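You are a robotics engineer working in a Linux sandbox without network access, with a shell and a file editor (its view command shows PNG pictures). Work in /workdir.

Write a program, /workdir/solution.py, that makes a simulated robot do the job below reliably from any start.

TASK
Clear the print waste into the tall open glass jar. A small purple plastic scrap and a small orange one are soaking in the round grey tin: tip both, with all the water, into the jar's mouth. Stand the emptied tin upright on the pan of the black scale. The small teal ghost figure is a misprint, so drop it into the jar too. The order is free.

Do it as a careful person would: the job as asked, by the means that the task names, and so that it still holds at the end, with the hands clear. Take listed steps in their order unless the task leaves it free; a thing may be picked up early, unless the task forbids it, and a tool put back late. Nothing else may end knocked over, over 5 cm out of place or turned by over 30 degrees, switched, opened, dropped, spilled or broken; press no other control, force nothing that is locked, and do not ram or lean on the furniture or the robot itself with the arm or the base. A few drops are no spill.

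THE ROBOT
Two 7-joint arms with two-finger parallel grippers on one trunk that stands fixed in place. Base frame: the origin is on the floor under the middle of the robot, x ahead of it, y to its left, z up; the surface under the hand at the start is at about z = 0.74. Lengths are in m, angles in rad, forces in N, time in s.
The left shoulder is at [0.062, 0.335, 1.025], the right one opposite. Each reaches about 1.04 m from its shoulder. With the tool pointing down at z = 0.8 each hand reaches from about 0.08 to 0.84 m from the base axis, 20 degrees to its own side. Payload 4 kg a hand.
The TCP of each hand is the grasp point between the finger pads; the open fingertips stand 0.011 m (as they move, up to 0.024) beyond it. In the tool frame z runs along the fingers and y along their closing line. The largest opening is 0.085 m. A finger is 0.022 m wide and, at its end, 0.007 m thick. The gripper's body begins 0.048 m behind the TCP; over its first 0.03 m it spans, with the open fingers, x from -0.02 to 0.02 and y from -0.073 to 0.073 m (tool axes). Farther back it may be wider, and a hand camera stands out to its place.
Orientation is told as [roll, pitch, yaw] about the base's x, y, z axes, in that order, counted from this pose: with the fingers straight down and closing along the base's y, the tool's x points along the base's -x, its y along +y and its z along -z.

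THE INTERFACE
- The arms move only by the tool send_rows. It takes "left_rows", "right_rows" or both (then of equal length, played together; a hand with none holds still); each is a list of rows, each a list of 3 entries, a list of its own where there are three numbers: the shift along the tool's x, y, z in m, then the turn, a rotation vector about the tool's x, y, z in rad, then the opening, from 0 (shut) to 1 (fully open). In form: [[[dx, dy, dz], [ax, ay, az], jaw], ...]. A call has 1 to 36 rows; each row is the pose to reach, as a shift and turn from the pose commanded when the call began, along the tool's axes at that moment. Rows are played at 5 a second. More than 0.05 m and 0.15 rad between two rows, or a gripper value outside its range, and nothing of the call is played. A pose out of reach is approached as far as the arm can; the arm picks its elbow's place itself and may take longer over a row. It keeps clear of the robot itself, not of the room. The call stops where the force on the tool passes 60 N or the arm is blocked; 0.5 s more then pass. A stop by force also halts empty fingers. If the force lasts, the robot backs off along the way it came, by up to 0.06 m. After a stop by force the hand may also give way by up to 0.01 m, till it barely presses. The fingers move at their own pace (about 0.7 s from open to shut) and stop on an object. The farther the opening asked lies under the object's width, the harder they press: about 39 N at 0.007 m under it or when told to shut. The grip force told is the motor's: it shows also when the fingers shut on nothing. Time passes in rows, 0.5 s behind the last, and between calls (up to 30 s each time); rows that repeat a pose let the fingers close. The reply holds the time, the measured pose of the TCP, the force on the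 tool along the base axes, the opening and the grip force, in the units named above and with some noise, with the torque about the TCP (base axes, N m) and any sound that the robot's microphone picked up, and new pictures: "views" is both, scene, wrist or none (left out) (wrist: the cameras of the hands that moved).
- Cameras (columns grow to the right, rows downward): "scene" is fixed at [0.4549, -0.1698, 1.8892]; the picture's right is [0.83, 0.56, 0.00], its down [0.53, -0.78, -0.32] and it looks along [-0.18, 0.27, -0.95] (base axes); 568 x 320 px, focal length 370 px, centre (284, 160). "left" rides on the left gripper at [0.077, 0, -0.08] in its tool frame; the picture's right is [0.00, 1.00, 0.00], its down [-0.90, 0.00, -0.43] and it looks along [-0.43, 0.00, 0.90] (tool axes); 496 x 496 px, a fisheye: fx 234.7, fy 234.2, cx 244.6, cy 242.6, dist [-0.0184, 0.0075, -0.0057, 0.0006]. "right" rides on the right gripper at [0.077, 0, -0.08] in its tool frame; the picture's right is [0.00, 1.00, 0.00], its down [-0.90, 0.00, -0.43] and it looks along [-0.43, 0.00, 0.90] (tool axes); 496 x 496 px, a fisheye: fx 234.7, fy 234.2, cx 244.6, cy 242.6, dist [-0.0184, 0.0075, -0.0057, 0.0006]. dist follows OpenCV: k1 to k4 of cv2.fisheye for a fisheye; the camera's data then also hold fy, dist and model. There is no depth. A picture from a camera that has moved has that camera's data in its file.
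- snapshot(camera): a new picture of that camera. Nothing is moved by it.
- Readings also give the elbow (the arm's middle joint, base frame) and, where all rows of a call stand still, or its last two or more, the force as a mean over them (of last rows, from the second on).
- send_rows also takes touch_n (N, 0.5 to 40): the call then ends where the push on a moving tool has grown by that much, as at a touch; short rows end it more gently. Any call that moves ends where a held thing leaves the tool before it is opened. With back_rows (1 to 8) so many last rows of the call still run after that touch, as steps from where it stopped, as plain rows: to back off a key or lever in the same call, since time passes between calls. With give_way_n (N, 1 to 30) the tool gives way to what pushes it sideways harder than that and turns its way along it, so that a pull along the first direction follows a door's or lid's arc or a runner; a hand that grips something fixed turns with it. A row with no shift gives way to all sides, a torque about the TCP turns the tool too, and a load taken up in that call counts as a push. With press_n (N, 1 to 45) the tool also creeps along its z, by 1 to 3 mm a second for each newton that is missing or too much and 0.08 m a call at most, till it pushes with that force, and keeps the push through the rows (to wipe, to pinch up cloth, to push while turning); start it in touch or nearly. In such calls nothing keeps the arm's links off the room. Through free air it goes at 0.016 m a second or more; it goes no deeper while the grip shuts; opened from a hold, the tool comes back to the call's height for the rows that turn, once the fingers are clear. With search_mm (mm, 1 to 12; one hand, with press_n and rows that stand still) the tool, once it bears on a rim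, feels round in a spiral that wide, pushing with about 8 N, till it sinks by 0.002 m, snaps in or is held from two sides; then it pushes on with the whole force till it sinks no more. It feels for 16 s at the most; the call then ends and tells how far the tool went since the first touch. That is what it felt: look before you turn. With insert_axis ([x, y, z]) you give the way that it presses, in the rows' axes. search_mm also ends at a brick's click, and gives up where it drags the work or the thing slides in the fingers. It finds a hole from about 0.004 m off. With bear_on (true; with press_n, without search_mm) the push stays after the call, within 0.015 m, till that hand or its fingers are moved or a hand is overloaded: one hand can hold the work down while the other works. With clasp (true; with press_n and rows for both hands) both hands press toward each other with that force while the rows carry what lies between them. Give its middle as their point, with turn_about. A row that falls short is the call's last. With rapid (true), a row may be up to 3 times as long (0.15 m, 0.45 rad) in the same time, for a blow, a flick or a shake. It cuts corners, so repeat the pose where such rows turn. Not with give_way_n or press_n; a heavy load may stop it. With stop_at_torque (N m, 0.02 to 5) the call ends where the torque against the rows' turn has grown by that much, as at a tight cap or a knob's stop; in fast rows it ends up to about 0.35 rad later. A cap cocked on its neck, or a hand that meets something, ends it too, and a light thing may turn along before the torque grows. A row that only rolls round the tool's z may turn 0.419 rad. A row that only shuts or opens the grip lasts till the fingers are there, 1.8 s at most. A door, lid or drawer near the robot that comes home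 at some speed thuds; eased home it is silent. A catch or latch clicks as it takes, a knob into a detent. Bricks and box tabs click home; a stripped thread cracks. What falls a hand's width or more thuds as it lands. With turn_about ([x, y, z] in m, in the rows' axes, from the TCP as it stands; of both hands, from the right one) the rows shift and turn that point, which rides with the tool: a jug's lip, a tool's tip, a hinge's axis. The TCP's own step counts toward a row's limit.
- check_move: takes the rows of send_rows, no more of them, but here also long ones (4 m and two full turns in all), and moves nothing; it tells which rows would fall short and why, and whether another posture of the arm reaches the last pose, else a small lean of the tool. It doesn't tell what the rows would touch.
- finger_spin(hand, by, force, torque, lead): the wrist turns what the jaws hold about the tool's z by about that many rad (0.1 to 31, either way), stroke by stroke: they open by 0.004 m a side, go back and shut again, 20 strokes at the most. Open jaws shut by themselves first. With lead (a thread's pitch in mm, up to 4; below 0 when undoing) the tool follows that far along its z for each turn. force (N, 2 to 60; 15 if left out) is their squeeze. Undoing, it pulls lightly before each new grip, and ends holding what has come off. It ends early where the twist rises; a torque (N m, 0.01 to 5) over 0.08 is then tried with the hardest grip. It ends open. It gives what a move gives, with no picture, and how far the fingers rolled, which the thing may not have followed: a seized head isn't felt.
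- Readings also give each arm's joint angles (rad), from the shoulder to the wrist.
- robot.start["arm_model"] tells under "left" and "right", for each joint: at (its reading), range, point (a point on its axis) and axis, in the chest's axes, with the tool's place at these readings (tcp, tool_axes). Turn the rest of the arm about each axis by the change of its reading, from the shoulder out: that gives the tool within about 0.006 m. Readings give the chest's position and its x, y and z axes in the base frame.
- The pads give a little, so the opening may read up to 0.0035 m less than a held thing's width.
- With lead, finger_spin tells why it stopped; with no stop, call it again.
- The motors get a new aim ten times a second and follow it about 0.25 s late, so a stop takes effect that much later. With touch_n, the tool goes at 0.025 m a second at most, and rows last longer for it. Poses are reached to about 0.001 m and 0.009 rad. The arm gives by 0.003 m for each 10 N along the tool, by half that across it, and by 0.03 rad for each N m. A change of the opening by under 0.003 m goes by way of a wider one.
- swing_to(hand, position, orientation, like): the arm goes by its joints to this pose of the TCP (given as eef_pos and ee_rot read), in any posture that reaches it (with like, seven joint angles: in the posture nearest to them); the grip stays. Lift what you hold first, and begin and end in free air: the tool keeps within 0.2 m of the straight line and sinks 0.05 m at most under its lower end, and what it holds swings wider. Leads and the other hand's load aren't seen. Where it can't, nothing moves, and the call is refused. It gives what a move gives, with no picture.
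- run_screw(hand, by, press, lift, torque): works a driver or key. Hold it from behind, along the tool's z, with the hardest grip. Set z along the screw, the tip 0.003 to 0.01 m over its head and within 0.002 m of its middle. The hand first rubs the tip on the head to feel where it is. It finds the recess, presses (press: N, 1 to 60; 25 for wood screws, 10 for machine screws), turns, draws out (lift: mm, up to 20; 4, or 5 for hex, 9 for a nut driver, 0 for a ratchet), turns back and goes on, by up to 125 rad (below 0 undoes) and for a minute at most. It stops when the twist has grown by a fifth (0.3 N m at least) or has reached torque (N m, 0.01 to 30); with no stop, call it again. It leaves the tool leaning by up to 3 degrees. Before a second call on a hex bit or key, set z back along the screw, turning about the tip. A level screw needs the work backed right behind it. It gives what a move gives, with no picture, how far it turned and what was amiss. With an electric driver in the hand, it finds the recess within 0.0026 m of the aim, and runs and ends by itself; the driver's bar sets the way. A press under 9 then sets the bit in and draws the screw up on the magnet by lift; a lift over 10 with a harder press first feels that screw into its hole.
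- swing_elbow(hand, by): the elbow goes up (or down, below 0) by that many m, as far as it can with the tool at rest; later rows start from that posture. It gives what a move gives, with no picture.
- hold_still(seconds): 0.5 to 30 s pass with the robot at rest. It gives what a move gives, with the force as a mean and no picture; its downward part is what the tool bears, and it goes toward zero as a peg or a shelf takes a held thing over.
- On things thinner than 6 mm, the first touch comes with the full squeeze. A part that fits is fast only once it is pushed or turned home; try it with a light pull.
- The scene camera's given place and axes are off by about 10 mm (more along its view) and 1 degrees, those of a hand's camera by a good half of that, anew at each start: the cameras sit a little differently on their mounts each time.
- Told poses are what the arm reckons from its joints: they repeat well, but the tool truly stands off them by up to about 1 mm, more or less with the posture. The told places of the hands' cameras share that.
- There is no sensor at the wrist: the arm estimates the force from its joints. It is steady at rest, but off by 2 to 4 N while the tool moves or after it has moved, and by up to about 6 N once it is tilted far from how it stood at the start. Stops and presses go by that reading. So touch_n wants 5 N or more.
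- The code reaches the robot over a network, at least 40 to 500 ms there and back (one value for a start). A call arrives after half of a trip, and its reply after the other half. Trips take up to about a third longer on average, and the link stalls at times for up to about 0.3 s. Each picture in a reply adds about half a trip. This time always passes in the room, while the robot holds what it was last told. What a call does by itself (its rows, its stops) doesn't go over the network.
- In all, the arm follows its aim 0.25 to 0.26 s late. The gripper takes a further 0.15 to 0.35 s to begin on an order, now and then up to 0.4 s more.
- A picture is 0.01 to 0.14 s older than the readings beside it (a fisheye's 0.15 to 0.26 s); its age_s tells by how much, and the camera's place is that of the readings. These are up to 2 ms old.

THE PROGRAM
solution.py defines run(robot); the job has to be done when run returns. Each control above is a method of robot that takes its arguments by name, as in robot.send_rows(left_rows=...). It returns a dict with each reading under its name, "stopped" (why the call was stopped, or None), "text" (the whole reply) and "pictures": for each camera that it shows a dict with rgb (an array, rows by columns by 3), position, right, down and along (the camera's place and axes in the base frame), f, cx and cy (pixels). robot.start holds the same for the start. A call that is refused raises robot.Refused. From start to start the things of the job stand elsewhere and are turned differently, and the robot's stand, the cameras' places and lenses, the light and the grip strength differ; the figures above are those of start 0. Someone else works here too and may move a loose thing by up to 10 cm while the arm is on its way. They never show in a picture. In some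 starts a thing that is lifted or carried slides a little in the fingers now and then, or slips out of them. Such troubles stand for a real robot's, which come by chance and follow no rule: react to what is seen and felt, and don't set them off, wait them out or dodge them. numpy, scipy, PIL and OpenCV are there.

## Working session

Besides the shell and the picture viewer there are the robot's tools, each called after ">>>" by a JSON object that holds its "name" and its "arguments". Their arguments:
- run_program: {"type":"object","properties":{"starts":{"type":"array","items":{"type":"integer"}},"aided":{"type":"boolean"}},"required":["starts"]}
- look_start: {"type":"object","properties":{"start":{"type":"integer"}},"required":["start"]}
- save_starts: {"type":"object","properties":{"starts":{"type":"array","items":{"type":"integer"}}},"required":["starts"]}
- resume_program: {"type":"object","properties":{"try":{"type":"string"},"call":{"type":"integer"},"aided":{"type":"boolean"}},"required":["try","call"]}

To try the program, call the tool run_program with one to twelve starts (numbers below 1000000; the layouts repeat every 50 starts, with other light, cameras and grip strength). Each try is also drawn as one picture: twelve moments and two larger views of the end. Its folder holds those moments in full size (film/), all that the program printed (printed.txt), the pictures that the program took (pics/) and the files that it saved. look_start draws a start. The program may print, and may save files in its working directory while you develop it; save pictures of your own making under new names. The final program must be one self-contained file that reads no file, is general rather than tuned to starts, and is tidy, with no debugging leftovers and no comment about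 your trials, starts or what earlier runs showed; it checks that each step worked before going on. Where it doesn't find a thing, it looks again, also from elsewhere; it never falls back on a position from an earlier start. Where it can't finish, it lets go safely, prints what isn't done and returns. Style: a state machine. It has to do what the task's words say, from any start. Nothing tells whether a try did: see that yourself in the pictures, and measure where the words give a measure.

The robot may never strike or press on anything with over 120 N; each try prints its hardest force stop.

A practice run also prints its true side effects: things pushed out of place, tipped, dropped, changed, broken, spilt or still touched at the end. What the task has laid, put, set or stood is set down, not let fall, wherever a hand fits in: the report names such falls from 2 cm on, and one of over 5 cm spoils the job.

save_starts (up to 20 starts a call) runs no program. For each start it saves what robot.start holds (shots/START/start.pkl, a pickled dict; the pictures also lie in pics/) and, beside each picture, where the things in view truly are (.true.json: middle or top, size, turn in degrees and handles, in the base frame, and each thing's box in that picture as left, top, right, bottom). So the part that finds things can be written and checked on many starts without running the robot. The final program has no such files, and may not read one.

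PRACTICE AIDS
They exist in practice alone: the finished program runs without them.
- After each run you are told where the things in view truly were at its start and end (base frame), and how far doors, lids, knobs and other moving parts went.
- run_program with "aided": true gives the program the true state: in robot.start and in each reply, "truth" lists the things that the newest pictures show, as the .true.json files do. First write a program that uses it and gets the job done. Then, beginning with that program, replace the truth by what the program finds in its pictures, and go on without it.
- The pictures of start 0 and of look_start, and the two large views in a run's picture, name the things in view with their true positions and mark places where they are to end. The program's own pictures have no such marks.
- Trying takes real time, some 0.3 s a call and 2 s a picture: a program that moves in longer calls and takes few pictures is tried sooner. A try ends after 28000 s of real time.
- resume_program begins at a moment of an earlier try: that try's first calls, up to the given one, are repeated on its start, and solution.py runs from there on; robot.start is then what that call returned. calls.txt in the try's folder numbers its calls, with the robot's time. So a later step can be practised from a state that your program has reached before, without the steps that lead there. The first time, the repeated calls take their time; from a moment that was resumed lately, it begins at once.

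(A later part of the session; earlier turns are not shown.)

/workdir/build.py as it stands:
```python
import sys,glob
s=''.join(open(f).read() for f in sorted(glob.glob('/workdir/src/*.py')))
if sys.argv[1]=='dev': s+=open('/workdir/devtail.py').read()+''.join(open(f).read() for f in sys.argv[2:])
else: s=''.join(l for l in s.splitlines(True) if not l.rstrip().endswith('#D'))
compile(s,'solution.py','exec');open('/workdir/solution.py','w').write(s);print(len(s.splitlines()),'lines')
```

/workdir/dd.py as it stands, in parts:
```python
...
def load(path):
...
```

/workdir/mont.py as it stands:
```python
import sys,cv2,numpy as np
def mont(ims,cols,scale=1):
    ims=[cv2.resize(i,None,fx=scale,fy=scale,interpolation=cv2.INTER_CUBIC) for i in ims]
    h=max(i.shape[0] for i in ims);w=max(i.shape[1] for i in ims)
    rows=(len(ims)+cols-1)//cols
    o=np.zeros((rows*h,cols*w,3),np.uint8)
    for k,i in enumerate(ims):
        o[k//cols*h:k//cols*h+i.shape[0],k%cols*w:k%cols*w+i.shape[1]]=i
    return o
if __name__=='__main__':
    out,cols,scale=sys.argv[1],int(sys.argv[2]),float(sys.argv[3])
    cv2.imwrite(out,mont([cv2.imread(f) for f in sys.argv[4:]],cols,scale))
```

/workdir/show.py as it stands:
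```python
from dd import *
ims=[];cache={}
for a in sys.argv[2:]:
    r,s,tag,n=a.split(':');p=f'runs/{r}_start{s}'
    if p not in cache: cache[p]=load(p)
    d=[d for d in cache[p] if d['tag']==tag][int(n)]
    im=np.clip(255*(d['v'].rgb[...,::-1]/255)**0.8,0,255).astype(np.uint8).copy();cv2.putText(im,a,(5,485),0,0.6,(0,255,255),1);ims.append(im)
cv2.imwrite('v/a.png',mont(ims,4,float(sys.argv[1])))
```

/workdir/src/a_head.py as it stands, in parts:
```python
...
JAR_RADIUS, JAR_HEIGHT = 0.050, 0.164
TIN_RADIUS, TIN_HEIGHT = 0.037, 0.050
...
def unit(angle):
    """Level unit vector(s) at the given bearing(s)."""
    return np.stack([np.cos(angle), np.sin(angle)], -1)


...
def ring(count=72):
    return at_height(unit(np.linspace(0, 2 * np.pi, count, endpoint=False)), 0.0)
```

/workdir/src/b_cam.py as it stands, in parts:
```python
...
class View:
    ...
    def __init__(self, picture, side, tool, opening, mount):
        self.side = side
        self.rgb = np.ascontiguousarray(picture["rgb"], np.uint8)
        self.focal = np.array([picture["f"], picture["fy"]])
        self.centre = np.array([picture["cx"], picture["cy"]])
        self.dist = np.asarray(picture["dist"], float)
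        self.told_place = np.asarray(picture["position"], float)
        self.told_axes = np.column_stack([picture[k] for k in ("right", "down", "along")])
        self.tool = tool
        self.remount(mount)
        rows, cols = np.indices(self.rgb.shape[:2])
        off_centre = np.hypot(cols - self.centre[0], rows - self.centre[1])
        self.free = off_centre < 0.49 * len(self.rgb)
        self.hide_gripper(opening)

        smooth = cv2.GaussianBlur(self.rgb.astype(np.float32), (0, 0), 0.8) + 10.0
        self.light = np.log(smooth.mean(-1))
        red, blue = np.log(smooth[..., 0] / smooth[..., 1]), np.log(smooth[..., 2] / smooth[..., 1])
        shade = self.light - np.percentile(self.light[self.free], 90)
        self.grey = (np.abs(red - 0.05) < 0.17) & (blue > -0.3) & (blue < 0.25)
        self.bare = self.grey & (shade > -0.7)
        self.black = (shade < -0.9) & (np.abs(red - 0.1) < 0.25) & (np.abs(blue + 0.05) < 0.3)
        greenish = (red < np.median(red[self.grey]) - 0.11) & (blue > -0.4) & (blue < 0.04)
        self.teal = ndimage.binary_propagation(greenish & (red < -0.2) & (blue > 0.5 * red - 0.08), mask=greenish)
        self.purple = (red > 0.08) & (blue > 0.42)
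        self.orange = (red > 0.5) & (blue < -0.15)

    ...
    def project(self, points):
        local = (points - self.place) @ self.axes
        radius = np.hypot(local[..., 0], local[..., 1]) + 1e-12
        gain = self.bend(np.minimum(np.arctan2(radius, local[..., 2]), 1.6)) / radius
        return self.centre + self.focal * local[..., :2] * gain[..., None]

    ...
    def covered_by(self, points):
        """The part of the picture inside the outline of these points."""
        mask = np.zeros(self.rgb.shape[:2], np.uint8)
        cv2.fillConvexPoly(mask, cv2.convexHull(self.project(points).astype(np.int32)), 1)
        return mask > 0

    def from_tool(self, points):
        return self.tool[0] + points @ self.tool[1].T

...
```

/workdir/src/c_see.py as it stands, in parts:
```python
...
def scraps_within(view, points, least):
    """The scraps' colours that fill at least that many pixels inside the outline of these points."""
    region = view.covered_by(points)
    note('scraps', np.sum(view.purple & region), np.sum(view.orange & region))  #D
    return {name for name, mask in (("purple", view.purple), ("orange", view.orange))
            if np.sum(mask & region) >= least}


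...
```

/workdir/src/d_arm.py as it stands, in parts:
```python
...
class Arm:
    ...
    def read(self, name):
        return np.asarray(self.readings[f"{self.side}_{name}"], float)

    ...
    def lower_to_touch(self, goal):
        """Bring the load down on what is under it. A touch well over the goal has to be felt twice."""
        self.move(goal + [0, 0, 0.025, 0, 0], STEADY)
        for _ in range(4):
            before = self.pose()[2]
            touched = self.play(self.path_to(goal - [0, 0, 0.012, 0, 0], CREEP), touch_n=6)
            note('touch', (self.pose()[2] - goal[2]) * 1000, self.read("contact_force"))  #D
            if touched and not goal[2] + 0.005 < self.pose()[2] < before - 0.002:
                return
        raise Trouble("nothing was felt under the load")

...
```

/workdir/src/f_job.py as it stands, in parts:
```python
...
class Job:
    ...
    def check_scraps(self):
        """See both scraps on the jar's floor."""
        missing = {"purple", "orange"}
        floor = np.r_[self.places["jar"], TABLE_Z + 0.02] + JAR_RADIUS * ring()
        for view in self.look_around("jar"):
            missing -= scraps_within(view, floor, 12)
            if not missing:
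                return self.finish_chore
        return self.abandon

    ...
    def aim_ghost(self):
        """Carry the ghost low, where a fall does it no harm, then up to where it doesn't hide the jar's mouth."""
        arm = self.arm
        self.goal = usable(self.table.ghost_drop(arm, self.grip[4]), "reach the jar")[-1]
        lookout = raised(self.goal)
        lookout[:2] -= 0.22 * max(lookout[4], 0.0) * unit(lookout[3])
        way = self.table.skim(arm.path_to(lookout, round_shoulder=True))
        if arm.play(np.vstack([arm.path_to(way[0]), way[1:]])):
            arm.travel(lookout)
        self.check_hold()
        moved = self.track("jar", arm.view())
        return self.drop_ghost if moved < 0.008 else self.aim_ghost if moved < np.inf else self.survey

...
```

```bash
cd /workdir && python3 ev.py 025 | sed 's/{ghost [^}]*769\] t0}//g; s/~29t0//g' | tr -s ' '; python3 show.py 0.75 025:33:aim_tin:0 025:33:pour:0 025:33:pour:1 025:33:pour:2 025:33:pour:3 025:33:locate_pan:0 025:33:check_scraps:0 025:33:check_ghost:0
```

```text
025_start28 >su G.93 pan62 j56 t34/23 >loti j58 t61 >grti t@[-8,0,6]25N >aiti j74 >po >lopa pan63 >stti touch2.45 >chti >chsc 136 89 >logh j13/11 >grgh g71 g70 g@[3,1,-2]7N >aigh j63 >drgh ~21t98 >chgh j75 >pa
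025_start29 >su G.94 pan64 j53 t33/22 >loti j36 t53 >grti t@[-11,0,3]43N >aiti j79 >po >lopa pan64 >stti touch9.04 touch9.14 >chti >chsc 137 107 >logh j12/05 >grgh g78 g75 g@[0,0,-1]12N >aigh j63 >drgh ~21t97 >chgh j80 >pa
025_start32 >su G.93 pan64 j49 t33/22 >loti j65 t49 >grti t@[-8,-1,6]21N >aiti j77 >po rim47 rim50 >lopa pan77 >stti touch1.60 >chti >chsc 124 119 >logh j06/05 >grgh g49 >logh j23/21 >grgh g78 g76 g@[-1,1,-2]9N >aigh j51 >drgh ~22t98 >chgh j78 >pa
025_start33 >su G.96 pan63 j56 t39 >loti j70 t60 >grti t@[-7,0,5]20N >aiti j67 >po >lopa pan64 >stti touch-1.3 >chti >chsc 0 155 0 0 0 96 0 142 >ab >logh j00/00 >grgh g71 g73 g@[-4,0,-1]8N >aigh j66 >drgh ~21t97 >chgh j82 >pa
025_start34 >su G.95 pan65 j53 t37/24 >loti j19/05 t57 >grti t@[-8,1,4]18N >aiti j65 >po rim58 rim59 rim57 rim57 >lopa rim52 pan69 >stti touch-1.2 >chti >chsc 103 152 >logh j24/15 >grgh g75 g72 g@[1,1,-2]9N >aigh j68 >drgh ~25t112 >chgh j69 >pa
025_start54 >su G.96 pan68 j53 t35/22 >loti j56 t53 >grti t@[-9,-1,5]26N >aiti j79 >po t@[-10,2,5]25N >lopa pan65 >stti touch2.60 >chti >chsc 138 127 >logh j18/04 >grgh g71 g74 g@[-3,0,-2]10N >aigh j63 >drgh ~38t14 >chgh j80 >pa
025_start60 >su G.95 pan63 j48 t37/22 >loti j24/15 t54 >grti t@[-11,0,2]27N >aiti t@[-6,0,-1]27N j77 >po >lopa pan74 >stti touch1.08 >chti >chsc 87 114 >logh j11/10 >grgh g75 g74 g@[-1,1,-2]8N >aigh j42 >drgh ~25t113 >chgh j81 >pa
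025_start71 >su G.95 pan64 j58 t36 >loti j49 t55 >grti t@[-9,0,4]33N >aiti j78 >po >lopa pan64 >stti touch0.99 >chti >chsc 116 79 >logh j44 >grgh g75 g77 g@[-5,0,-2]11N >aigh j70 >drgh ~21t97 >chgh j83 >pa
```

View /workdir/v/a.png

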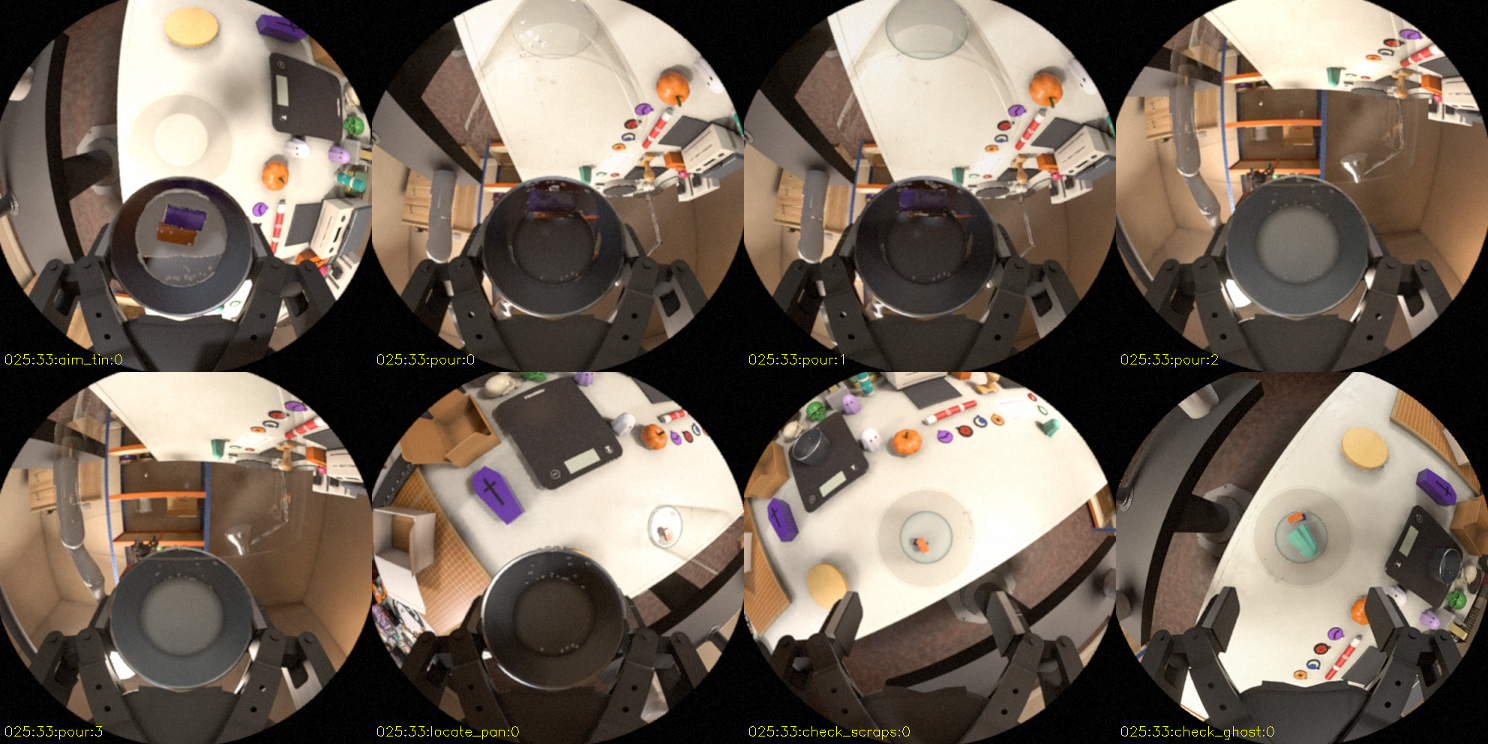

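```bash
cd /workdir && cat > t18.py <<'E'
from dd import *
D=load('runs/025_start33');ims=[]
for d in D:
    if d['tag'] in('check_scraps','check_ghost','aim_ghost'):
        v=d['v'];c=v.project(np.r_[d['truth']['jar']['centre'][:2],0.75]).astype(int)
        im=v.rgb[c[1]-40:c[1]+40,c[0]-40:c[0]+40];ims.append(cv2.resize(im[...,::-1],None,fx=4,fy=4,interpolation=cv2.INTER_NEAREST))
        s=cv2.GaussianBlur(im.astype(np.float32),(0,0),0.8)+10;r=np.log(s[...,0]/s[...,1]);b=np.log(s[...,2]/s[...,1])
        o=np.argsort(-b.ravel())[[0,5,10,20,40]];print(d['tag'],np.round(b.ravel()[o],2),np.round(r.ravel()[o],2),np.round(s.mean(-1).ravel()[o]),np.median(b),np.median(r))
cv2.imwrite('v/a.png',mont(ims,3,1.0))
E
python3 t18.py
```

```text
check_scraps [ 0.33  0.22  0.15  0.06 -0.02] [0.56 0.56 0.21 0.17 0.13] [ 68.  73.  86.  99. 118.] -0.1107631 0.049232006
check_scraps [0.06 0.04 0.02 0.   0.  ] [ 0.29  0.26  0.22  0.   -0.  ] [ 87.  93. 101. 264. 264.] -0.104337886 0.03160615
check_scraps [0.31 0.22 0.18 0.1  0.  ] [0.39 0.33 0.28 0.15 0.  ] [ 71.  81.  88.  99. 265.] -0.10912204 0.048184074
check_scraps [0.12 0.06 0.02 0.   0.  ] [ 0.3   0.15  0.14  0.   -0.  ] [114. 130. 142. 264. 264.] -0.11276601 0.047149647
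aim_ghost [ 0.55  0.42  0.3   0.13 -0.01] [0.43 0.32 0.36 0.64 0.51] [48. 56. 59. 72. 79.] -0.13138503 0.050243076
check_ghost [0.55 0.46 0.44 0.25 0.07] [0.4  0.46 0.33 0.45 0.11] [61. 67. 63. 65. 89.] -0.14342684 0.045199454
```

View /workdir/v/a.png

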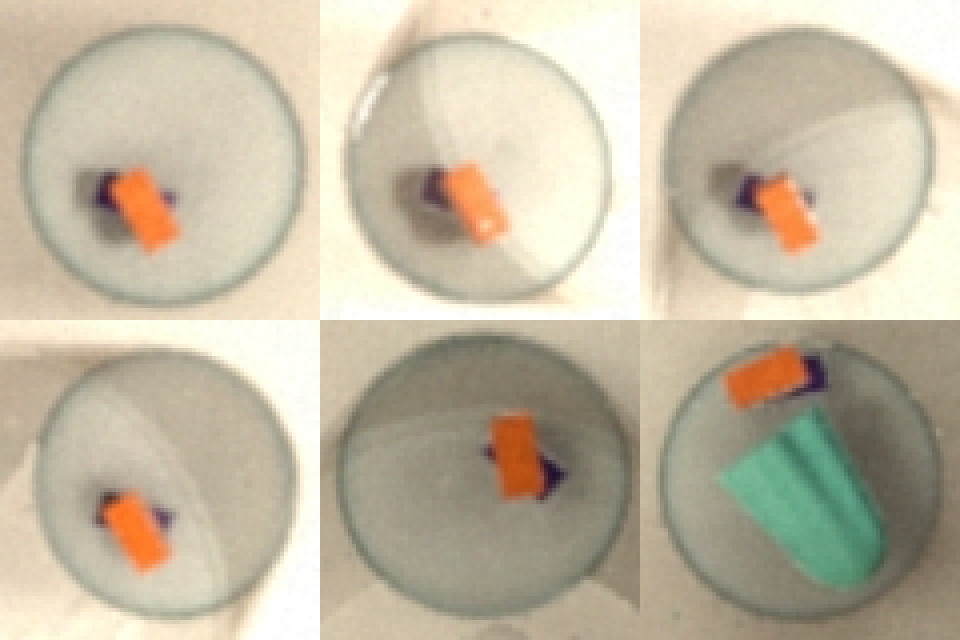

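```bash
cd /workdir && cat > t19.py <<'E'
from dd import *
R={}
for p in sorted(glob.glob('runs/00[89]*')+glob.glob('runs/01[0-6]*')+glob.glob('runs/025*')):
    try: D=load(p)
    except Exception as e: continue
    pours=[d for d in D if d['tag']=='pour']
    for d in D:
        v=d['v'];s=cv2.GaussianBlur(v.rgb.astype(np.float32),(0,0),0.8)+10;r=np.log(s[...,0]/s[...,1]);b=np.log(s[...,2]/s[...,1])
        if pours and d is pours[-1]: t=d['held'];reg=v.covered_by(v.from_tool(t.rim+0.9*TIN_RADIUS*t.normals));k='emptytin'
        elif d['tag']=='aim_tin': reg=v.covered_by(np.r_[d['truth']['jar']['centre'][:2],0.76]+JAR_RADIUS*ring())&v.free;k='emptyjar'
        elif d['tag']=='check_scraps': reg=v.covered_by(np.r_[d['truth']['jar']['centre'][:2],0.76]+JAR_RADIUS*ring());k='jar'
        else: continue
        R.setdefault(k,[]).append([int(np.sum(reg&(r>a)&(b>c))) for a,c in((0.08,0.42),(0.12,0.2),(0.15,0.12),(0.15,0.08))])
for k,v in R.items():
    v=np.array(v);print(k,len(v));print(np.sort(v,0)[-4:].T if k!='jar' else np.sort(v,0)[:16].T)
E
python3 t19.py; python3 show.py 0.75 025:32:pour:0 025:32:pour:1 025:34:pour:0 025:34:locate_pan:0 025:60:aim_ghost:0 025:54:check_ghost:0 025:29:locate_pan:0 025:32:aim_ghost:0; grep -h '^held\|^touch' runs/025_start29/log.txt runs/025_start32/log.txt | tr '\n' ' '
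```

```text
emptyjar 43
[[0 0 0 0]
 [0 0 0 0]
 [0 0 0 0]
 [0 0 0 0]]
emptytin 40
[[0 0 0 0]
 [0 0 0 0]
 [0 0 0 0]
 [0 0 0 0]]
jar 27
[[  0   0   0   0   0   0   0   0  33  83  87  98 100 100 103 103]
 [  0   0   0   0   0   0   6   6 118 122 122 124 125 128 133 135]
 [  0   0   0   0   0   0  13  19 104 110 113 115 117 121 122 135]
 [  0   0   0   0   0   4  18  22 104 110 113 117 118 121 122 135]]
held [-5.273 14.444] held [-4.    14.586] held [-4.91  15.231] held [-4.274 15.302] held [-5.821 15.169] held [-5.785 15.487] held [-8.287 24.441] touch 9.041 [-0.4 -1.5  1.6] touch 9.141 [-1.1 -0.3  2.7] held [-1.79  13.967] held [-4.08  14.223] held [-2.55  12.076] held [-2.603 11.598] held [-3.319  9.751] held [-3.346  9.866] held [-4. 16.] touch 1.600 [-0.6 -0.9  3.3] 
```

View /workdir/v/a.png

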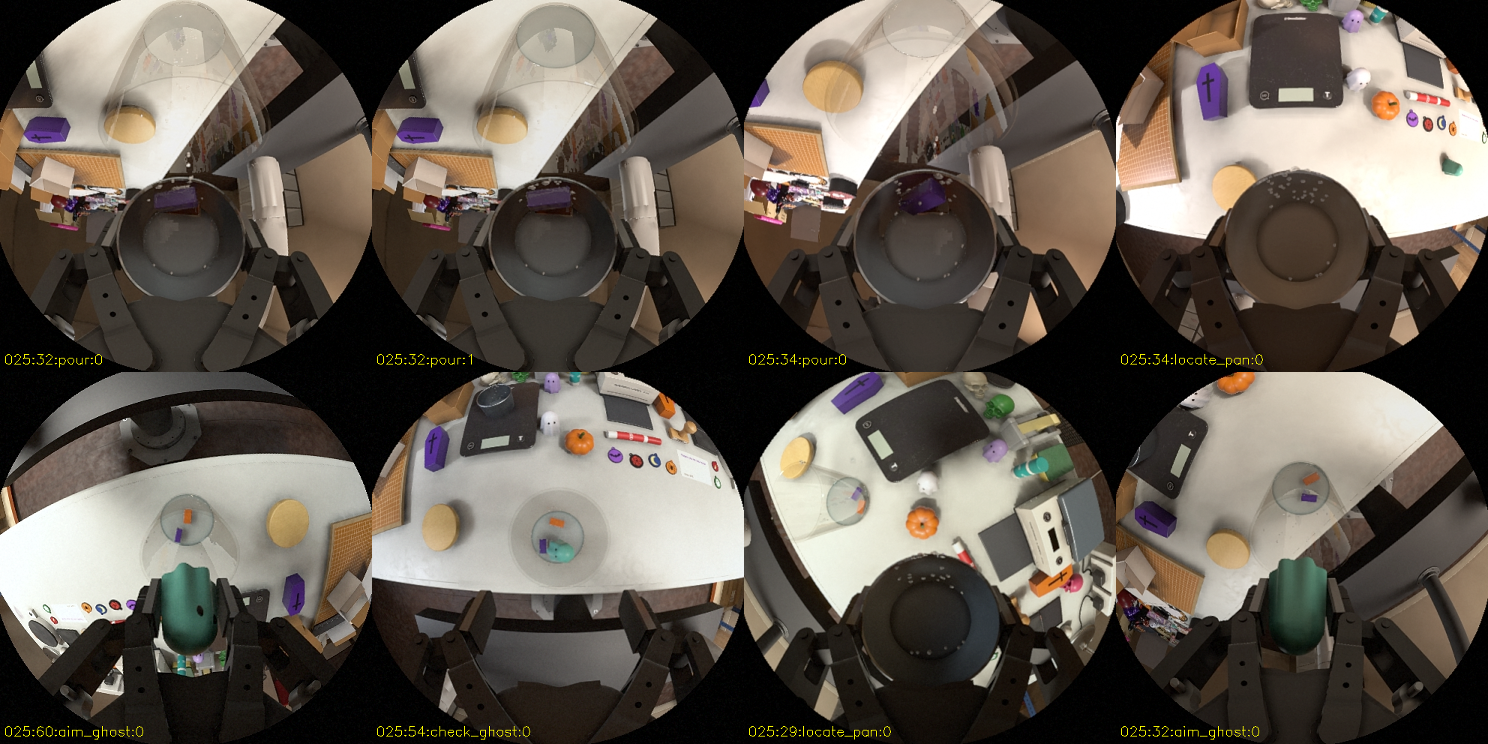

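```bash
cd /workdir && python3 - <<'E'
def sub(f,a,b):
    s=open(f).read();assert s.count(a)==1,(f,a,s.count(a));open(f,'w').write(s.replace(a,b))
sub('src/b_cam.py','(red > 0.08) & (blue > 0.42)','(red > 0.13) & (blue > 0.1)')
sub('src/f_job.py','scraps_within(view, floor, 12)','scraps_within(view, floor, 6)')
sub('src/d_arm.py','goal - [0, 0, 0.012, 0, 0]','goal - [0, 0, 0.02, 0, 0]')
sub('src/f_job.py','''        lookout[:2] -= 0.22 * max(lookout[4], 0.0) * unit(lookout[3])
''','''        jar_was_missed = self.visits[self.aim_ghost] > 1
        lookout[:2] -= (0.22 * max(lookout[4], 0.0) + 0.06 * jar_was_missed) * unit(lookout[3])
''')
E
python3 build.py dev
```

```text
1213 lines
```

>>> {"name": "run_program", "arguments": {"starts": [101,103,106,108,112,114,116,117,119,122,126,133], "aided": true}}

```text
start 101: the program ran to its end; ended at 183 s after 79 calls; force stops 0; side effects: none; picture: runs/026_start101/film.png
truly, at the start (base frame, m): broken-off print support middle [0.38, -0.1, 0.759], turned -90.0 degrees; glass storage jar middle [0.449, 0.134, 0.822], turned 129.0 degrees; scrap tin middle [0.38, -0.1, 0.765], turned -90.0 degrees; postal scale pan top [0.668, 0.15, 0.758], turned -90.0 degrees; small ghost figurine middle [0.291, -0.294, 0.769], turned -13.0 degrees; lid middle [0.39, 0.27, 0.753], turned -90.0 degrees; spider charm middle [0.539, -0.244, 0.741], turned -102.0 degrees; moon charm middle [0.547, -0.197, 0.741], turned -110.0 degrees; rose charm middle [0.535, -0.145, 0.741], turned -50.0 degrees; bat charm middle [0.541, -0.097, 0.741], turned -80.0 degrees; marker pen cap middle [0.597, -0.198, 0.749], turned 4.0 degrees; marker pen middle [0.593, -0.144, 0.749], turned 4.0 degrees
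truly, at the end (base frame, m): glass storage jar middle [0.449, 0.134, 0.822], turned 129.0 degrees; broken-off print support middle [0.479, 0.126, 0.75], turned 92.0 degrees; scrap tin middle [0.669, 0.146, 0.783], turned 111.0 degrees; postal scale pan top [0.668, 0.15, 0.758], turned -90.0 degrees; small ghost figurine middle [0.436, 0.134, 0.761], turned 42.0 degrees; heart box lid middle [0.32, 0.781, 0.786], turned -90.0 degrees; tuck of the large white mailer box middle [0.528, 0.651, 0.806], turned to 86.0 degrees (shut 0.0, open 90.0); lid of the large white mailer box middle [0.572, 0.61, 0.817], turned to 192.4 degrees (shut 0.0, open 205.0); right dust flap of the large white mailer box middle [0.587, 0.473, 0.844], turned to 125.0 degrees (shut 0.0, open 200.0); heart box middle [0.32, 0.781, 0.761], turned -90.0 degrees; key of the turntable middle [0.555, -0.55, 0.757], slid to -0.0 (shut 0.0, open 0.002)
truly, parts that move: right dust flap of the brown mailer box turns from 0 (shut) to 200 (open) degrees: 96 at the start, 96 to 96 on the way, 96 at the end; tuck of the brown mailer box turns from 0 (shut) to 90 (open) degrees: 78 at the start, 78 to 78 on the way, 78 at the end; right dust flap of the large white mailer box turns from 0 (shut) to 200 (open) degrees: 125 at the start, 125 to 125 on the way, 125 at the end; lid of the brown mailer box turns from 0 (shut) to 205 (open) degrees: 104 at the start, 104 to 104 on the way, 104 at the end; power key of the postal scale slides from 0 (shut) to 2 (open) mm: -0 at the start, -0 to -0 on the way, -0 at the end; postal scale tare button slides from 0 (shut) to 2 (open) mm: -0 at the start, -0 to -0 on the way, -0 at the end; tuck of the large white mailer box turns from 0 (shut) to 90 (open) degrees: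 86 at the start, 86 to 86 on the way, 86 at the end; lid of the large white mailer box turns from 0 (shut) to 205 (open) degrees: 192.4 at the start, 192.4 to 192.4 on the way, 192.4 at the end
Done.

start 103: the program ran to its end; ended at 189 s after 80 calls; force stops 0; side effects: none; picture: runs/026_start103/film.png
truly, at the start (base frame, m): broken-off print support middle [0.43, -0.05, 0.759], turned -90.0 degrees; glass storage jar middle [0.504, 0.185, 0.822], turned -139.0 degrees; scrap tin middle [0.43, -0.05, 0.765], turned -90.0 degrees; postal scale pan top [0.718, 0.2, 0.758], turned -90.0 degrees; small ghost figurine middle [0.442, -0.388, 0.769], turned -72.0 degrees
truly, at the end (base frame, m): glass storage jar middle [0.504, 0.185, 0.822], turned -139.0 degrees; broken-off print support middle [0.519, 0.208, 0.75], turned -7.0 degrees; scrap tin middle [0.718, 0.203, 0.783], turned 0.0 degrees; postal scale pan top [0.718, 0.2, 0.758], turned -90.0 degrees; small ghost figurine middle [0.511, 0.175, 0.767], turned -110.0 degrees; heart box lid middle [0.371, 0.831, 0.786], turned -90.0 degrees; tuck of the large white mailer box middle [0.578, 0.7, 0.806], turned to 86.0 degrees (shut 0.0, open 90.0); right dust flap of the large white mailer box middle [0.637, 0.523, 0.844], turned to 125.0 degrees (shut 0.0, open 200.0)
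truly, parts that move: right dust flap of the brown mailer box turns from 0 (shut) to 200 (open) degrees: 96 at the start, 96 to 96 on the way, 96 at the end; tuck of the brown mailer box turns from 0 (shut) to 90 (open) degrees: 78 at the start, 78 to 78 on the way, 78 at the end; postal scale tare button slides from 0 (shut) to 2 (open) mm: -0 at the start, -0 to -0 on the way, -0 at the end; lid of the brown mailer box turns from 0 (shut) to 205 (open) degrees: 104 at the start, 104 to 104 on the way, 104 at the end; right dust flap of the large white mailer box turns from 0 (shut) to 200 (open) degrees: 125 at the start, 125 to 125 on the way, 125 at the end; power key of the postal scale slides from 0 (shut) to 2 (open) mm: -0 at the start, -0 to -0 on the way, -0 at the end; tuck of the large white mailer box turns from 0 (shut) to 90 (open) degrees: 86 at the start, 86 to 86 on the way, 86 at the end; lid of the large white mailer box turns from 0 (shut) to 205 (open) degrees: 192.4 at the start, 192.4 to 192.4 on the way, 192.4 at the end
Done.

start 106: the program ran to its end; ended at 188 s after 80 calls; force stops 0; side effects: none; picture: runs/026_start106/film.png
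truly, at the start (base frame, m): broken-off print support middle [0.38, 0.0, 0.759], turned -90.0 degrees; glass storage jar middle [0.366, 0.135, 0.822], turned -146.0 degrees; scrap tin middle [0.38, 0.0, 0.765], turned -90.0 degrees; postal scale pan top [0.668, 0.25, 0.758], turned -90.0 degrees; small ghost figurine middle [0.296, -0.102, 0.769], turned 6.0 degrees; rose charm middle [0.535, -0.045, 0.741], turned -50.0 degrees; lid middle [0.39, 0.37, 0.753], turned -90.0 degrees; moon charm middle [0.547, -0.097, 0.741], turned -110.0 degrees
truly, at the end (base frame, m): broken-off print support middle [0.358, 0.164, 0.75], turned 112.0 degrees; glass storage jar middle [0.366, 0.135, 0.822], turned -146.0 degrees; scrap tin middle [0.668, 0.253, 0.783], turned 140.0 degrees; postal scale pan top [0.668, 0.25, 0.758], turned -90.0 degrees; small ghost figurine middle [0.361, 0.12, 0.761], turned -139.0 degrees; right dust flap of the large white mailer box middle [0.587, 0.573, 0.844], turned to 125.0 degrees (shut 0.0, open 200.0); tuck of the large white mailer box middle [0.528, 0.751, 0.806], turned to 86.0 degrees (shut 0.0, open 90.0); lid of the large white mailer box middle [0.572, 0.71, 0.817], turned to 192.4 degrees (shut 0.0, open 205.0); lid middle [0.39, 0.37, 0.753], turned -90.0 degrees; heart box lid middle [0.32, 0.881, 0.786], turned -90.0 degrees
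truly, parts that move: right dust flap of the brown mailer box turns from 0 (shut) to 200 (open) degrees: 96 at the start, 96 to 96 on the way, 96 at the end; postal scale tare button slides from 0 (shut) to 2 (open) mm: -0 at the start, -0 to -0 on the way, -0 at the end; power key of the postal scale slides from 0 (shut) to 2 (open) mm: -0 at the start, -0 to -0 on the way, -0 at the end; tuck of the brown mailer box turns from 0 (shut) to 90 (open) degrees: 78 at the start, 78 to 78 on the way, 78 at the end; right dust flap of the large white mailer box turns from 0 (shut) to 200 (open) degrees: 125 at the start, 125 to 125 on the way, 125 at the end; tuck of the large white mailer box turns from 0 (shut) to 90 (open) degrees: 86 at the start, 86 to 86 on the way, 86 at the end; lid of the large white mailer box turns from 0 (shut) to 205 (open) degrees: 192.4 at the start, 192.4 to 192.4 on the way, 192.4 at the end; print key of the label printer slides from 0 (shut) to 2 (open) mm: -0 at the start, -0 to -0 on the way, -0 at the end
Done.

start 108: the program ran to its end; ended at 199 s after 81 calls; force stops 0; side effects: none; picture: runs/026_start108/film.png
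truly, at the start (base frame, m): broken-off print support middle [0.48, 0.0, 0.759], turned -90.0 degrees; glass storage jar middle [0.435, 0.154, 0.822], turned -119.0 degrees; scrap tin middle [0.48, 0.0, 0.765], turned -90.0 degrees; postal scale pan top [0.768, 0.25, 0.758], turned -90.0 degrees; small ghost figurine middle [0.558, -0.312, 0.769], turned -163.0 degrees; lid middle [0.49, 0.37, 0.753], turned -90.0 degrees
truly, at the end (base frame, m): glass storage jar middle [0.435, 0.154, 0.822], turned -119.0 degrees; broken-off print support middle [0.453, 0.128, 0.75], turned -10.0 degrees; scrap tin middle [0.764, 0.255, 0.783], turned -160.0 degrees; postal scale pan top [0.768, 0.25, 0.758], turned -90.0 degrees; small ghost figurine middle [0.432, 0.155, 0.761], turned -85.0 degrees
truly, parts that move: right dust flap of the brown mailer box turns from 0 (shut) to 200 (open) degrees: 96 at the start, 96 to 96 on the way, 96 at the end; postal scale tare button slides from 0 (shut) to 2 (open) mm: -0 at the start, -0 to -0 on the way, -0 at the end; power key of the postal scale slides from 0 (shut) to 2 (open) mm: -0 at the start, -0 to -0 on the way, -0 at the end; key of the turntable slides from 0 (shut) to 2 (open) mm: -0 at the start, -0 to -0 on the way, -0 at the end; right dust flap of the large white mailer box turns from 0 (shut) to 200 (open) degrees: 125 at the start, 125 to 125 on the way, 125 at the end; tuck of the brown mailer box turns from 0 (shut) to 90 (open) degrees: 78 at the start, 78 to 78 on the way, 78 at the end; lid of the brown mailer box turns from 0 (shut) to 205 (open) degrees: 104 at the start, 104 to 104 on the way, 104 at the end; left dust flap of the brown mailer box turns from 0 (shut) to 200 (open) degrees: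 100 at the start, 100 to 100 on the way, 100 at the end
Done.

start 112: the program ran to its end; ended at 197 s after 80 calls; force stops 0; side effects: none; picture: runs/026_start112/film.png
truly, at the start (base frame, m): broken-off print support middle [0.48, -0.05, 0.759], turned -90.0 degrees; glass storage jar middle [0.412, 0.147, 0.822], turned 6.0 degrees; scrap tin middle [0.48, -0.05, 0.765], turned -90.0 degrees; postal scale pan top [0.768, 0.2, 0.758], turned -90.0 degrees; small ghost figurine middle [0.427, -0.158, 0.769], turned 38.0 degrees
truly, at the end (base frame, m): glass storage jar middle [0.412, 0.147, 0.822], turned 6.0 degrees; scrap tin middle [0.767, 0.197, 0.783], turned -140.0 degrees; postal scale pan top [0.768, 0.2, 0.758], turned -90.0 degrees; small ghost figurine middle [0.415, 0.154, 0.779], turned 132.0 degrees; heart box lid middle [0.421, 0.831, 0.786], turned -90.0 degrees
truly, parts that move: postal scale tare button slides from 0 (shut) to 2 (open) mm: -0 at the start, -0 to -0 on the way, -0 at the end; power key of the postal scale slides from 0 (shut) to 2 (open) mm: -0 at the start, -0 to -0 on the way, -0 at the end; right dust flap of the brown mailer box turns from 0 (shut) to 200 (open) degrees: 96 at the start, 96 to 96 on the way, 96 at the end; right dust flap of the large white mailer box turns from 0 (shut) to 200 (open) degrees: 125 at the start, 125 to 125 on the way, 125 at the end; tuck of the brown mailer box turns from 0 (shut) to 90 (open) degrees: 78 at the start, 78 to 78 on the way, 78 at the end; print key of the label printer slides from 0 (shut) to 2 (open) mm: -0 at the start, -0 to -0 on the way, -0 at the end; power key of the label printer slides from 0 (shut) to 2 (open)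 mm: -0 at the start, -0 to -0 on the way, -0 at the end
Done.

start 114: the program ran to its end; ended at 179 s after 78 calls; force stops 0; side effects: none; picture: runs/026_start114/film.png
truly, at the start (base frame, m): broken-off print support middle [0.48, -0.1, 0.759], turned -90.0 degrees; glass storage jar middle [0.401, 0.137, 0.822], turned 115.0 degrees; scrap tin middle [0.48, -0.1, 0.765], turned -90.0 degrees; postal scale pan top [0.768, 0.15, 0.758], turned -90.0 degrees; small ghost figurine middle [0.42, -0.338, 0.769], turned -155.0 degrees
truly, at the end (base frame, m): glass storage jar middle [0.401, 0.137, 0.822], turned 115.0 degrees; scrap tin middle [0.766, 0.151, 0.783], turned -30.0 degrees; postal scale pan top [0.768, 0.15, 0.758], turned -90.0 degrees; small ghost figurine middle [0.397, 0.14, 0.779], turned -76.0 degrees; heart box lid middle [0.421, 0.781, 0.786], turned -90.0 degrees; heart box middle [0.421, 0.781, 0.761], turned -90.0 degrees
truly, parts that move: right dust flap of the brown mailer box turns from 0 (shut) to 200 (open) degrees: 96 at the start, 96 to 96 on the way, 96 at the end; right dust flap of the large white mailer box turns from 0 (shut) to 200 (open) degrees: 125 at the start, 125 to 125 on the way, 125 at the end; tuck of the brown mailer box turns from 0 (shut) to 90 (open) degrees: 78 at the start, 78 to 78 on the way, 78 at the end; lid of the brown mailer box turns from 0 (shut) to 205 (open) degrees: 104 at the start, 104 to 104 on the way, 104 at the end; power key of the postal scale slides from 0 (shut) to 2 (open) mm: -0 at the start, -0 to -0 on the way, -0 at the end; postal scale tare button slides from 0 (shut) to 2 (open) mm: -0 at the start, -0 to -0 on the way, -0 at the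 end; print key of the label printer slides from 0 (shut) to 2 (open) mm: -0 at the start, -0 to -0 on the way, -0 at the end; power key of the label printer slides from 0 (shut) to 2 (open) mm: -0 at the start, -0 to -0 on the way, -0 at the end
Done.

start 116: the program ran to its end; ended at 201 s after 89 calls; force stops 0; side effects: none; picture: runs/026_start116/film.png
truly, at the start (base frame, m): broken-off print support middle [0.43, -0.05, 0.759], turned -90.0 degrees; glass storage jar middle [0.428, 0.091, 0.822], turned 93.0 degrees; scrap tin middle [0.43, -0.05, 0.765], turned -90.0 degrees; postal scale pan top [0.718, 0.2, 0.758], turned -90.0 degrees; small ghost figurine middle [0.388, -0.222, 0.769], turned 43.0 degrees
truly, at the end (base frame, m): glass storage jar middle [0.428, 0.091, 0.822], turned 93.0 degrees; scrap tin middle [0.72, 0.2, 0.783], turned -169.0 degrees; postal scale pan top [0.718, 0.2, 0.758], turned -90.0 degrees; small ghost figurine middle [0.446, 0.08, 0.779], turned -43.0 degrees; heart box lid middle [0.371, 0.831, 0.786], turned -90.0 degrees; tuck of the large white mailer box middle [0.578, 0.7, 0.806], turned to 86.0 degrees (shut 0.0, open 90.0); right dust flap of the large white mailer box middle [0.637, 0.523, 0.844], turned to 125.0 degrees (shut 0.0, open 200.0); lid of the large white mailer box middle [0.623, 0.66, 0.817], turned to 192.4 degrees (shut 0.0, open 205.0)
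truly, parts that move: postal scale tare button slides from 0 (shut) to 2 (open) mm: -0 at the start, -0 to -0 on the way, -0 at the end; power key of the postal scale slides from 0 (shut) to 2 (open) mm: -0 at the start, -0 to -0 on the way, -0 at the end; right dust flap of the brown mailer box turns from 0 (shut) to 200 (open) degrees: 96 at the start, 96 to 96 on the way, 96 at the end; tuck of the brown mailer box turns from 0 (shut) to 90 (open) degrees: 78 at the start, 78 to 78 on the way, 78 at the end; lid of the brown mailer box turns from 0 (shut) to 205 (open) degrees: 104 at the start, 104 to 104 on the way, 104 at the end; right dust flap of the large white mailer box turns from 0 (shut) to 200 (open) degrees: 125 at the start, 125 to 125 on the way, 125 at the end; tuck of the large white mailer box turns from 0 (shut) to 90 (open) degrees: 86 at the start, 86 to 86 on the way, 86 at the end; print key of the label printer slides from 0 (shut) to 2 (open) mm: -0 at the start, -0 to -0 on the way, -0 at the end
Done.

start 117: the program ran to its end; ended at 207 s after 80 calls; force stops 0; side effects: none; picture: runs/026_start117/film.png
truly, at the start (base frame, m): broken-off print support middle [0.48, -0.05, 0.759], turned -90.0 degrees; glass storage jar middle [0.496, 0.206, 0.822], turned 89.0 degrees; scrap tin middle [0.48, -0.05, 0.765], turned -90.0 degrees; postal scale pan top [0.768, 0.2, 0.758], turned -90.0 degrees; small ghost figurine middle [0.478, -0.232, 0.769], turned 180.0 degrees; lid middle [0.49, 0.32, 0.753], turned -90.0 degrees
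truly, at the end (base frame, m): glass storage jar middle [0.496, 0.206, 0.822], turned 89.0 degrees; scrap tin middle [0.766, 0.204, 0.783], turned -3.0 degrees; postal scale pan top [0.768, 0.2, 0.758], turned -90.0 degrees; small ghost figurine middle [0.512, 0.214, 0.761], turned 42.0 degrees; heart box lid middle [0.421, 0.831, 0.786], turned -90.0 degrees
truly, parts that move: right dust flap of the brown mailer box turns from 0 (shut) to 200 (open) degrees: 96 at the start, 96 to 96 on the way, 96 at the end; right dust flap of the large white mailer box turns from 0 (shut) to 200 (open) degrees: 125 at the start, 125 to 125 on the way, 125 at the end; postal scale tare button slides from 0 (shut) to 2 (open) mm: -0 at the start, -0 to -0 on the way, -0 at the end; tuck of the brown mailer box turns from 0 (shut) to 90 (open) degrees: 78 at the start, 78 to 78 on the way, 78 at the end; lid of the brown mailer box turns from 0 (shut) to 205 (open) degrees: 104 at the start, 104 to 104 on the way, 104 at the end; power key of the postal scale slides from 0 (shut) to 2 (open) mm: -0 at the start, -0 to -0 on the way, -0 at the end; print key of the label printer slides from 0 (shut) to 2 (open) mm: -0 at the start, -0 to -0 on the way, -0 at the end; power key of the label printer slides from 0 (shut) to 2 (open) mm: -0 at the start, -0 to -0 on the way, -0 at the end
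Done.

start 119: the program ran to its end; ended at 182 s after 78 calls; force stops 0; side effects: none; picture: runs/026_start119/film.png
truly, at the start (base frame, m): broken-off print support middle [0.38, -0.05, 0.759], turned -90.0 degrees; glass storage jar middle [0.409, 0.107, 0.822], turned -50.0 degrees; scrap tin middle [0.38, -0.05, 0.765], turned -90.0 degrees; postal scale pan top [0.668, 0.2, 0.758], turned -90.0 degrees; small ghost figurine middle [0.461, -0.301, 0.769], turned 99.0 degrees; postal scale tare button middle [0.564, 0.145, 0.759], slid to -0.0 (shut 0.0, open 0.002); power key of the postal scale middle [0.564, 0.255, 0.759], slid to -0.0 (shut 0.0, open 0.002); lid middle [0.39, 0.32, 0.753], turned -90.0 degrees; small ghost figurine middle [0.599, 0.087, 0.769], turned -78.0 degrees; printed pumpkin middle [0.555, 0.03, 0.767], turned -90.0 degrees
truly, at the end (base frame, m): broken-off print support middle [0.407, 0.075, 0.75], turned -90.0 degrees; glass storage jar middle [0.409, 0.107, 0.822], turned -50.0 degrees; scrap tin middle [0.669, 0.204, 0.783], turned 130.0 degrees; postal scale pan top [0.668, 0.2, 0.758], turned -90.0 degrees; small ghost figurine middle [0.421, 0.12, 0.761], turned -171.0 degrees; right dust flap of the large white mailer box middle [0.587, 0.523, 0.844], turned to 125.0 degrees (shut 0.0, open 200.0); tuck of the large white mailer box middle [0.528, 0.7, 0.806], turned to 86.0 degrees (shut 0.0, open 90.0); lid of the large white mailer box middle [0.573, 0.66, 0.817], turned to 192.4 degrees (shut 0.0, open 205.0); heart box lid middle [0.321, 0.831, 0.786], turned -90.0 degrees; heart box middle [0.321, 0.831, 0.761], turned -90.0 degrees
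truly, parts that move: postal scale tare button slides from 0 (shut) to 2 (open) mm: -0 at the start, -0 to -0 on the way, -0 at the end; power key of the postal scale slides from 0 (shut) to 2 (open) mm: -0 at the start, -0 to -0 on the way, -0 at the end; right dust flap of the brown mailer box turns from 0 (shut) to 200 (open) degrees: 96 at the start, 96 to 96 on the way, 96 at the end; tuck of the brown mailer box turns from 0 (shut) to 90 (open) degrees: 78 at the start, 78 to 78 on the way, 78 at the end; lid of the brown mailer box turns from 0 (shut) to 205 (open) degrees: 104 at the start, 104 to 104 on the way, 104 at the end; right dust flap of the large white mailer box turns from 0 (shut) to 200 (open) degrees: 125 at the start, 125 to 125 on the way, 125 at the end; tuck of the large white mailer box turns from 0 (shut) to 90 (open) degrees: 86 at the start, 86 to 86 on the way, 86 at the end; lid of the large white mailer box turns from 0 (shut) to 205 (open) degrees: 192.4 at the start, 192.4 to 192.4 on the way, 192.4 at the end
Done.

start 122: the program ran to its end; ended at 380 s after 176 calls; force stops 0; side effects: none; picture: runs/026_start122/film.png
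truly, at the start (base frame, m): broken-off print support middle [0.43, -0.05, 0.759], turned -90.0 degrees; glass storage jar middle [0.373, 0.089, 0.822], turned 115.0 degrees; scrap tin middle [0.43, -0.05, 0.765], turned -90.0 degrees; postal scale pan top [0.718, 0.2, 0.758], turned -90.0 degrees; small ghost figurine middle [0.516, -0.194, 0.769], turned -135.0 degrees
truly, at the end (base frame, m): glass storage jar middle [0.373, 0.089, 0.822], turned 115.0 degrees; scrap tin middle [0.72, 0.195, 0.783], turned -161.0 degrees; postal scale pan top [0.718, 0.2, 0.758], turned -90.0 degrees; small ghost figurine middle [0.387, 0.103, 0.762], turned -14.0 degrees; heart box lid middle [0.371, 0.831, 0.786], turned -90.0 degrees; tuck of the large white mailer box middle [0.578, 0.7, 0.806], turned to 86.0 degrees (shut 0.0, open 90.0); right dust flap of the large white mailer box middle [0.637, 0.523, 0.844], turned to 125.0 degrees (shut 0.0, open 200.0); lid of the large white mailer box middle [0.623, 0.66, 0.817], turned to 192.4 degrees (shut 0.0, open 205.0)
truly, parts that move: right dust flap of the brown mailer box turns from 0 (shut) to 200 (open) degrees: 96 at the start, 96 to 96 on the way, 96 at the end; tuck of the brown mailer box turns from 0 (shut) to 90 (open) degrees: 78 at the start, 78 to 78 on the way, 78 at the end; postal scale tare button slides from 0 (shut) to 2 (open) mm: -0 at the start, -0 to -0 on the way, -0 at the end; power key of the postal scale slides from 0 (shut) to 2 (open) mm: -0 at the start, -0 to -0 on the way, -0 at the end; lid of the brown mailer box turns from 0 (shut) to 205 (open) degrees: 104 at the start, 104 to 104 on the way, 104 at the end; right dust flap of the large white mailer box turns from 0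 (shut) to 200 (open) degrees: 125 at the start, 125 to 125 on the way, 125 at the end; tuck of the large white mailer box turns from 0 (shut) to 90 (open) degrees: 86 at the start, 86 to 86 on the way, 86 at the end; lid of the large white mailer box turns from 0 (shut) to 205 (open) degrees: 192.4 at the start, 192.4 to 192.4 on the way, 192.4 at the end
aim_ghost: the held thing slipped out of the fingers
aim_ghost: the held thing slipped out of the fingers
Done.

start 126: the program ran to its end; ended at 191 s after 81 calls; force stops 0; side effects: none; picture: runs/026_start126/film.png
truly, at the start (base frame, m): broken-off print support middle [0.43, -0.05, 0.759], turned -90.0 degrees; glass storage jar middle [0.462, 0.171, 0.822], turned -112.0 degrees; scrap tin middle [0.43, -0.05, 0.765], turned -90.0 degrees; postal scale pan top [0.718, 0.2, 0.758], turned -90.0 degrees; small ghost figurine middle [0.505, -0.211, 0.769], turned -5.0 degrees; lid middle [0.44, 0.32, 0.753], turned -90.0 degrees
truly, at the end (base frame, m): glass storage jar middle [0.462, 0.171, 0.822], turned -112.0 degrees; scrap tin middle [0.715, 0.205, 0.783], turned 13.0 degrees; postal scale pan top [0.718, 0.2, 0.758], turned -90.0 degrees; small ghost figurine middle [0.473, 0.157, 0.762], turned -173.0 degrees; heart box lid middle [0.37, 0.831, 0.786], turned -90.0 degrees; tuck of the large white mailer box middle [0.578, 0.701, 0.806], turned to 86.0 degrees (shut 0.0, open 90.0); right dust flap of the large white mailer box middle [0.637, 0.523, 0.844], turned to 125.0 degrees (shut 0.0, open 200.0)
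truly, parts that move: right dust flap of the brown mailer box turns from 0 (shut) to 200 (open) degrees: 96 at the start, 96 to 96 on the way, 96 at the end; tuck of the brown mailer box turns from 0 (shut) to 90 (open) degrees: 78 at the start, 78 to 78 on the way, 78 at the end; postal scale tare button slides from 0 (shut) to 2 (open) mm: -0 at the start, -0 to -0 on the way, -0 at the end; lid of the brown mailer box turns from 0 (shut) to 205 (open) degrees: 104 at the start, 104 to 104 on the way, 104 at the end; right dust flap of the large white mailer box turns from 0 (shut) to 200 (open) degrees: 125 at the start, 125 to 125 on the way, 125 at the end; power key of the postal scale slides from 0 (shut) to 2 (open) mm: -0 at the start, -0 to -0 on the way, -0 at the end; tuck of the large white mailer box turns from 0 (shut) to 90 (open) degrees: 86 at the start, 86 to 86 on the way, 86 at the end; lid of the large white mailer box turns from 0 (shut) to 205 (open) degrees: 192.4 at the start, 192.4 to 192.4 on the way, 192.4 at the end
Done.

start 133: the program ran to its end; ended at 202 s after 80 calls; force stops 0; side effects: none; picture: runs/026_start133/film.png
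truly, at the start (base frame, m): broken-off print support middle [0.48, 0.0, 0.759], turned -90.0 degrees; glass storage jar middle [0.472, 0.142, 0.822], turned 116.0 degrees; scrap tin middle [0.48, 0.0, 0.765], turned -90.0 degrees; postal scale pan top [0.768, 0.25, 0.758], turned -90.0 degrees; small ghost figurine middle [0.572, -0.285, 0.769], turned -46.0 degrees
truly, at the end (base frame, m): glass storage jar middle [0.472, 0.142, 0.822], turned 116.0 degrees; scrap tin middle [0.768, 0.254, 0.783], turned -160.0 degrees; postal scale pan top [0.768, 0.25, 0.758], turned -90.0 degrees; small ghost figurine middle [0.483, 0.136, 0.761], turned 103.0 degrees
truly, parts that move: right dust flap of the brown mailer box turns from 0 (shut) to 200 (open) degrees: 96 at the start, 96 to 96 on the way, 96 at the end; postal scale tare button slides from 0 (shut) to 2 (open) mm: -0 at the start, -0 to -0 on the way, -0 at the end; power key of the postal scale slides from 0 (shut) to 2 (open) mm: -0 at the start, -0 to -0 on the way, -0 at the end; key of the turntable slides from 0 (shut) to 2 (open) mm: -0 at the start, -0 to -0 on the way, -0 at the end; power key of the label printer slides from 0 (shut) to 2 (open) mm: -0 at the start, -0 to -0 on the way, -0 at the end; right dust flap of the large white mailer box turns from 0 (shut) to 200 (open) degrees: 125 at the start, 125 to 125 on the way, 125 at the end; lid of the brown mailer box turns from 0 (shut) to 205 (open) degrees: 104 at the start, 104 to 104 on the way, 104 at the end; tuck of the brown mailer box turns from 0 (shut) to 90 (open) degrees: 78 at the start, 78 to 78 on the way, 78 at the end
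Done.
```

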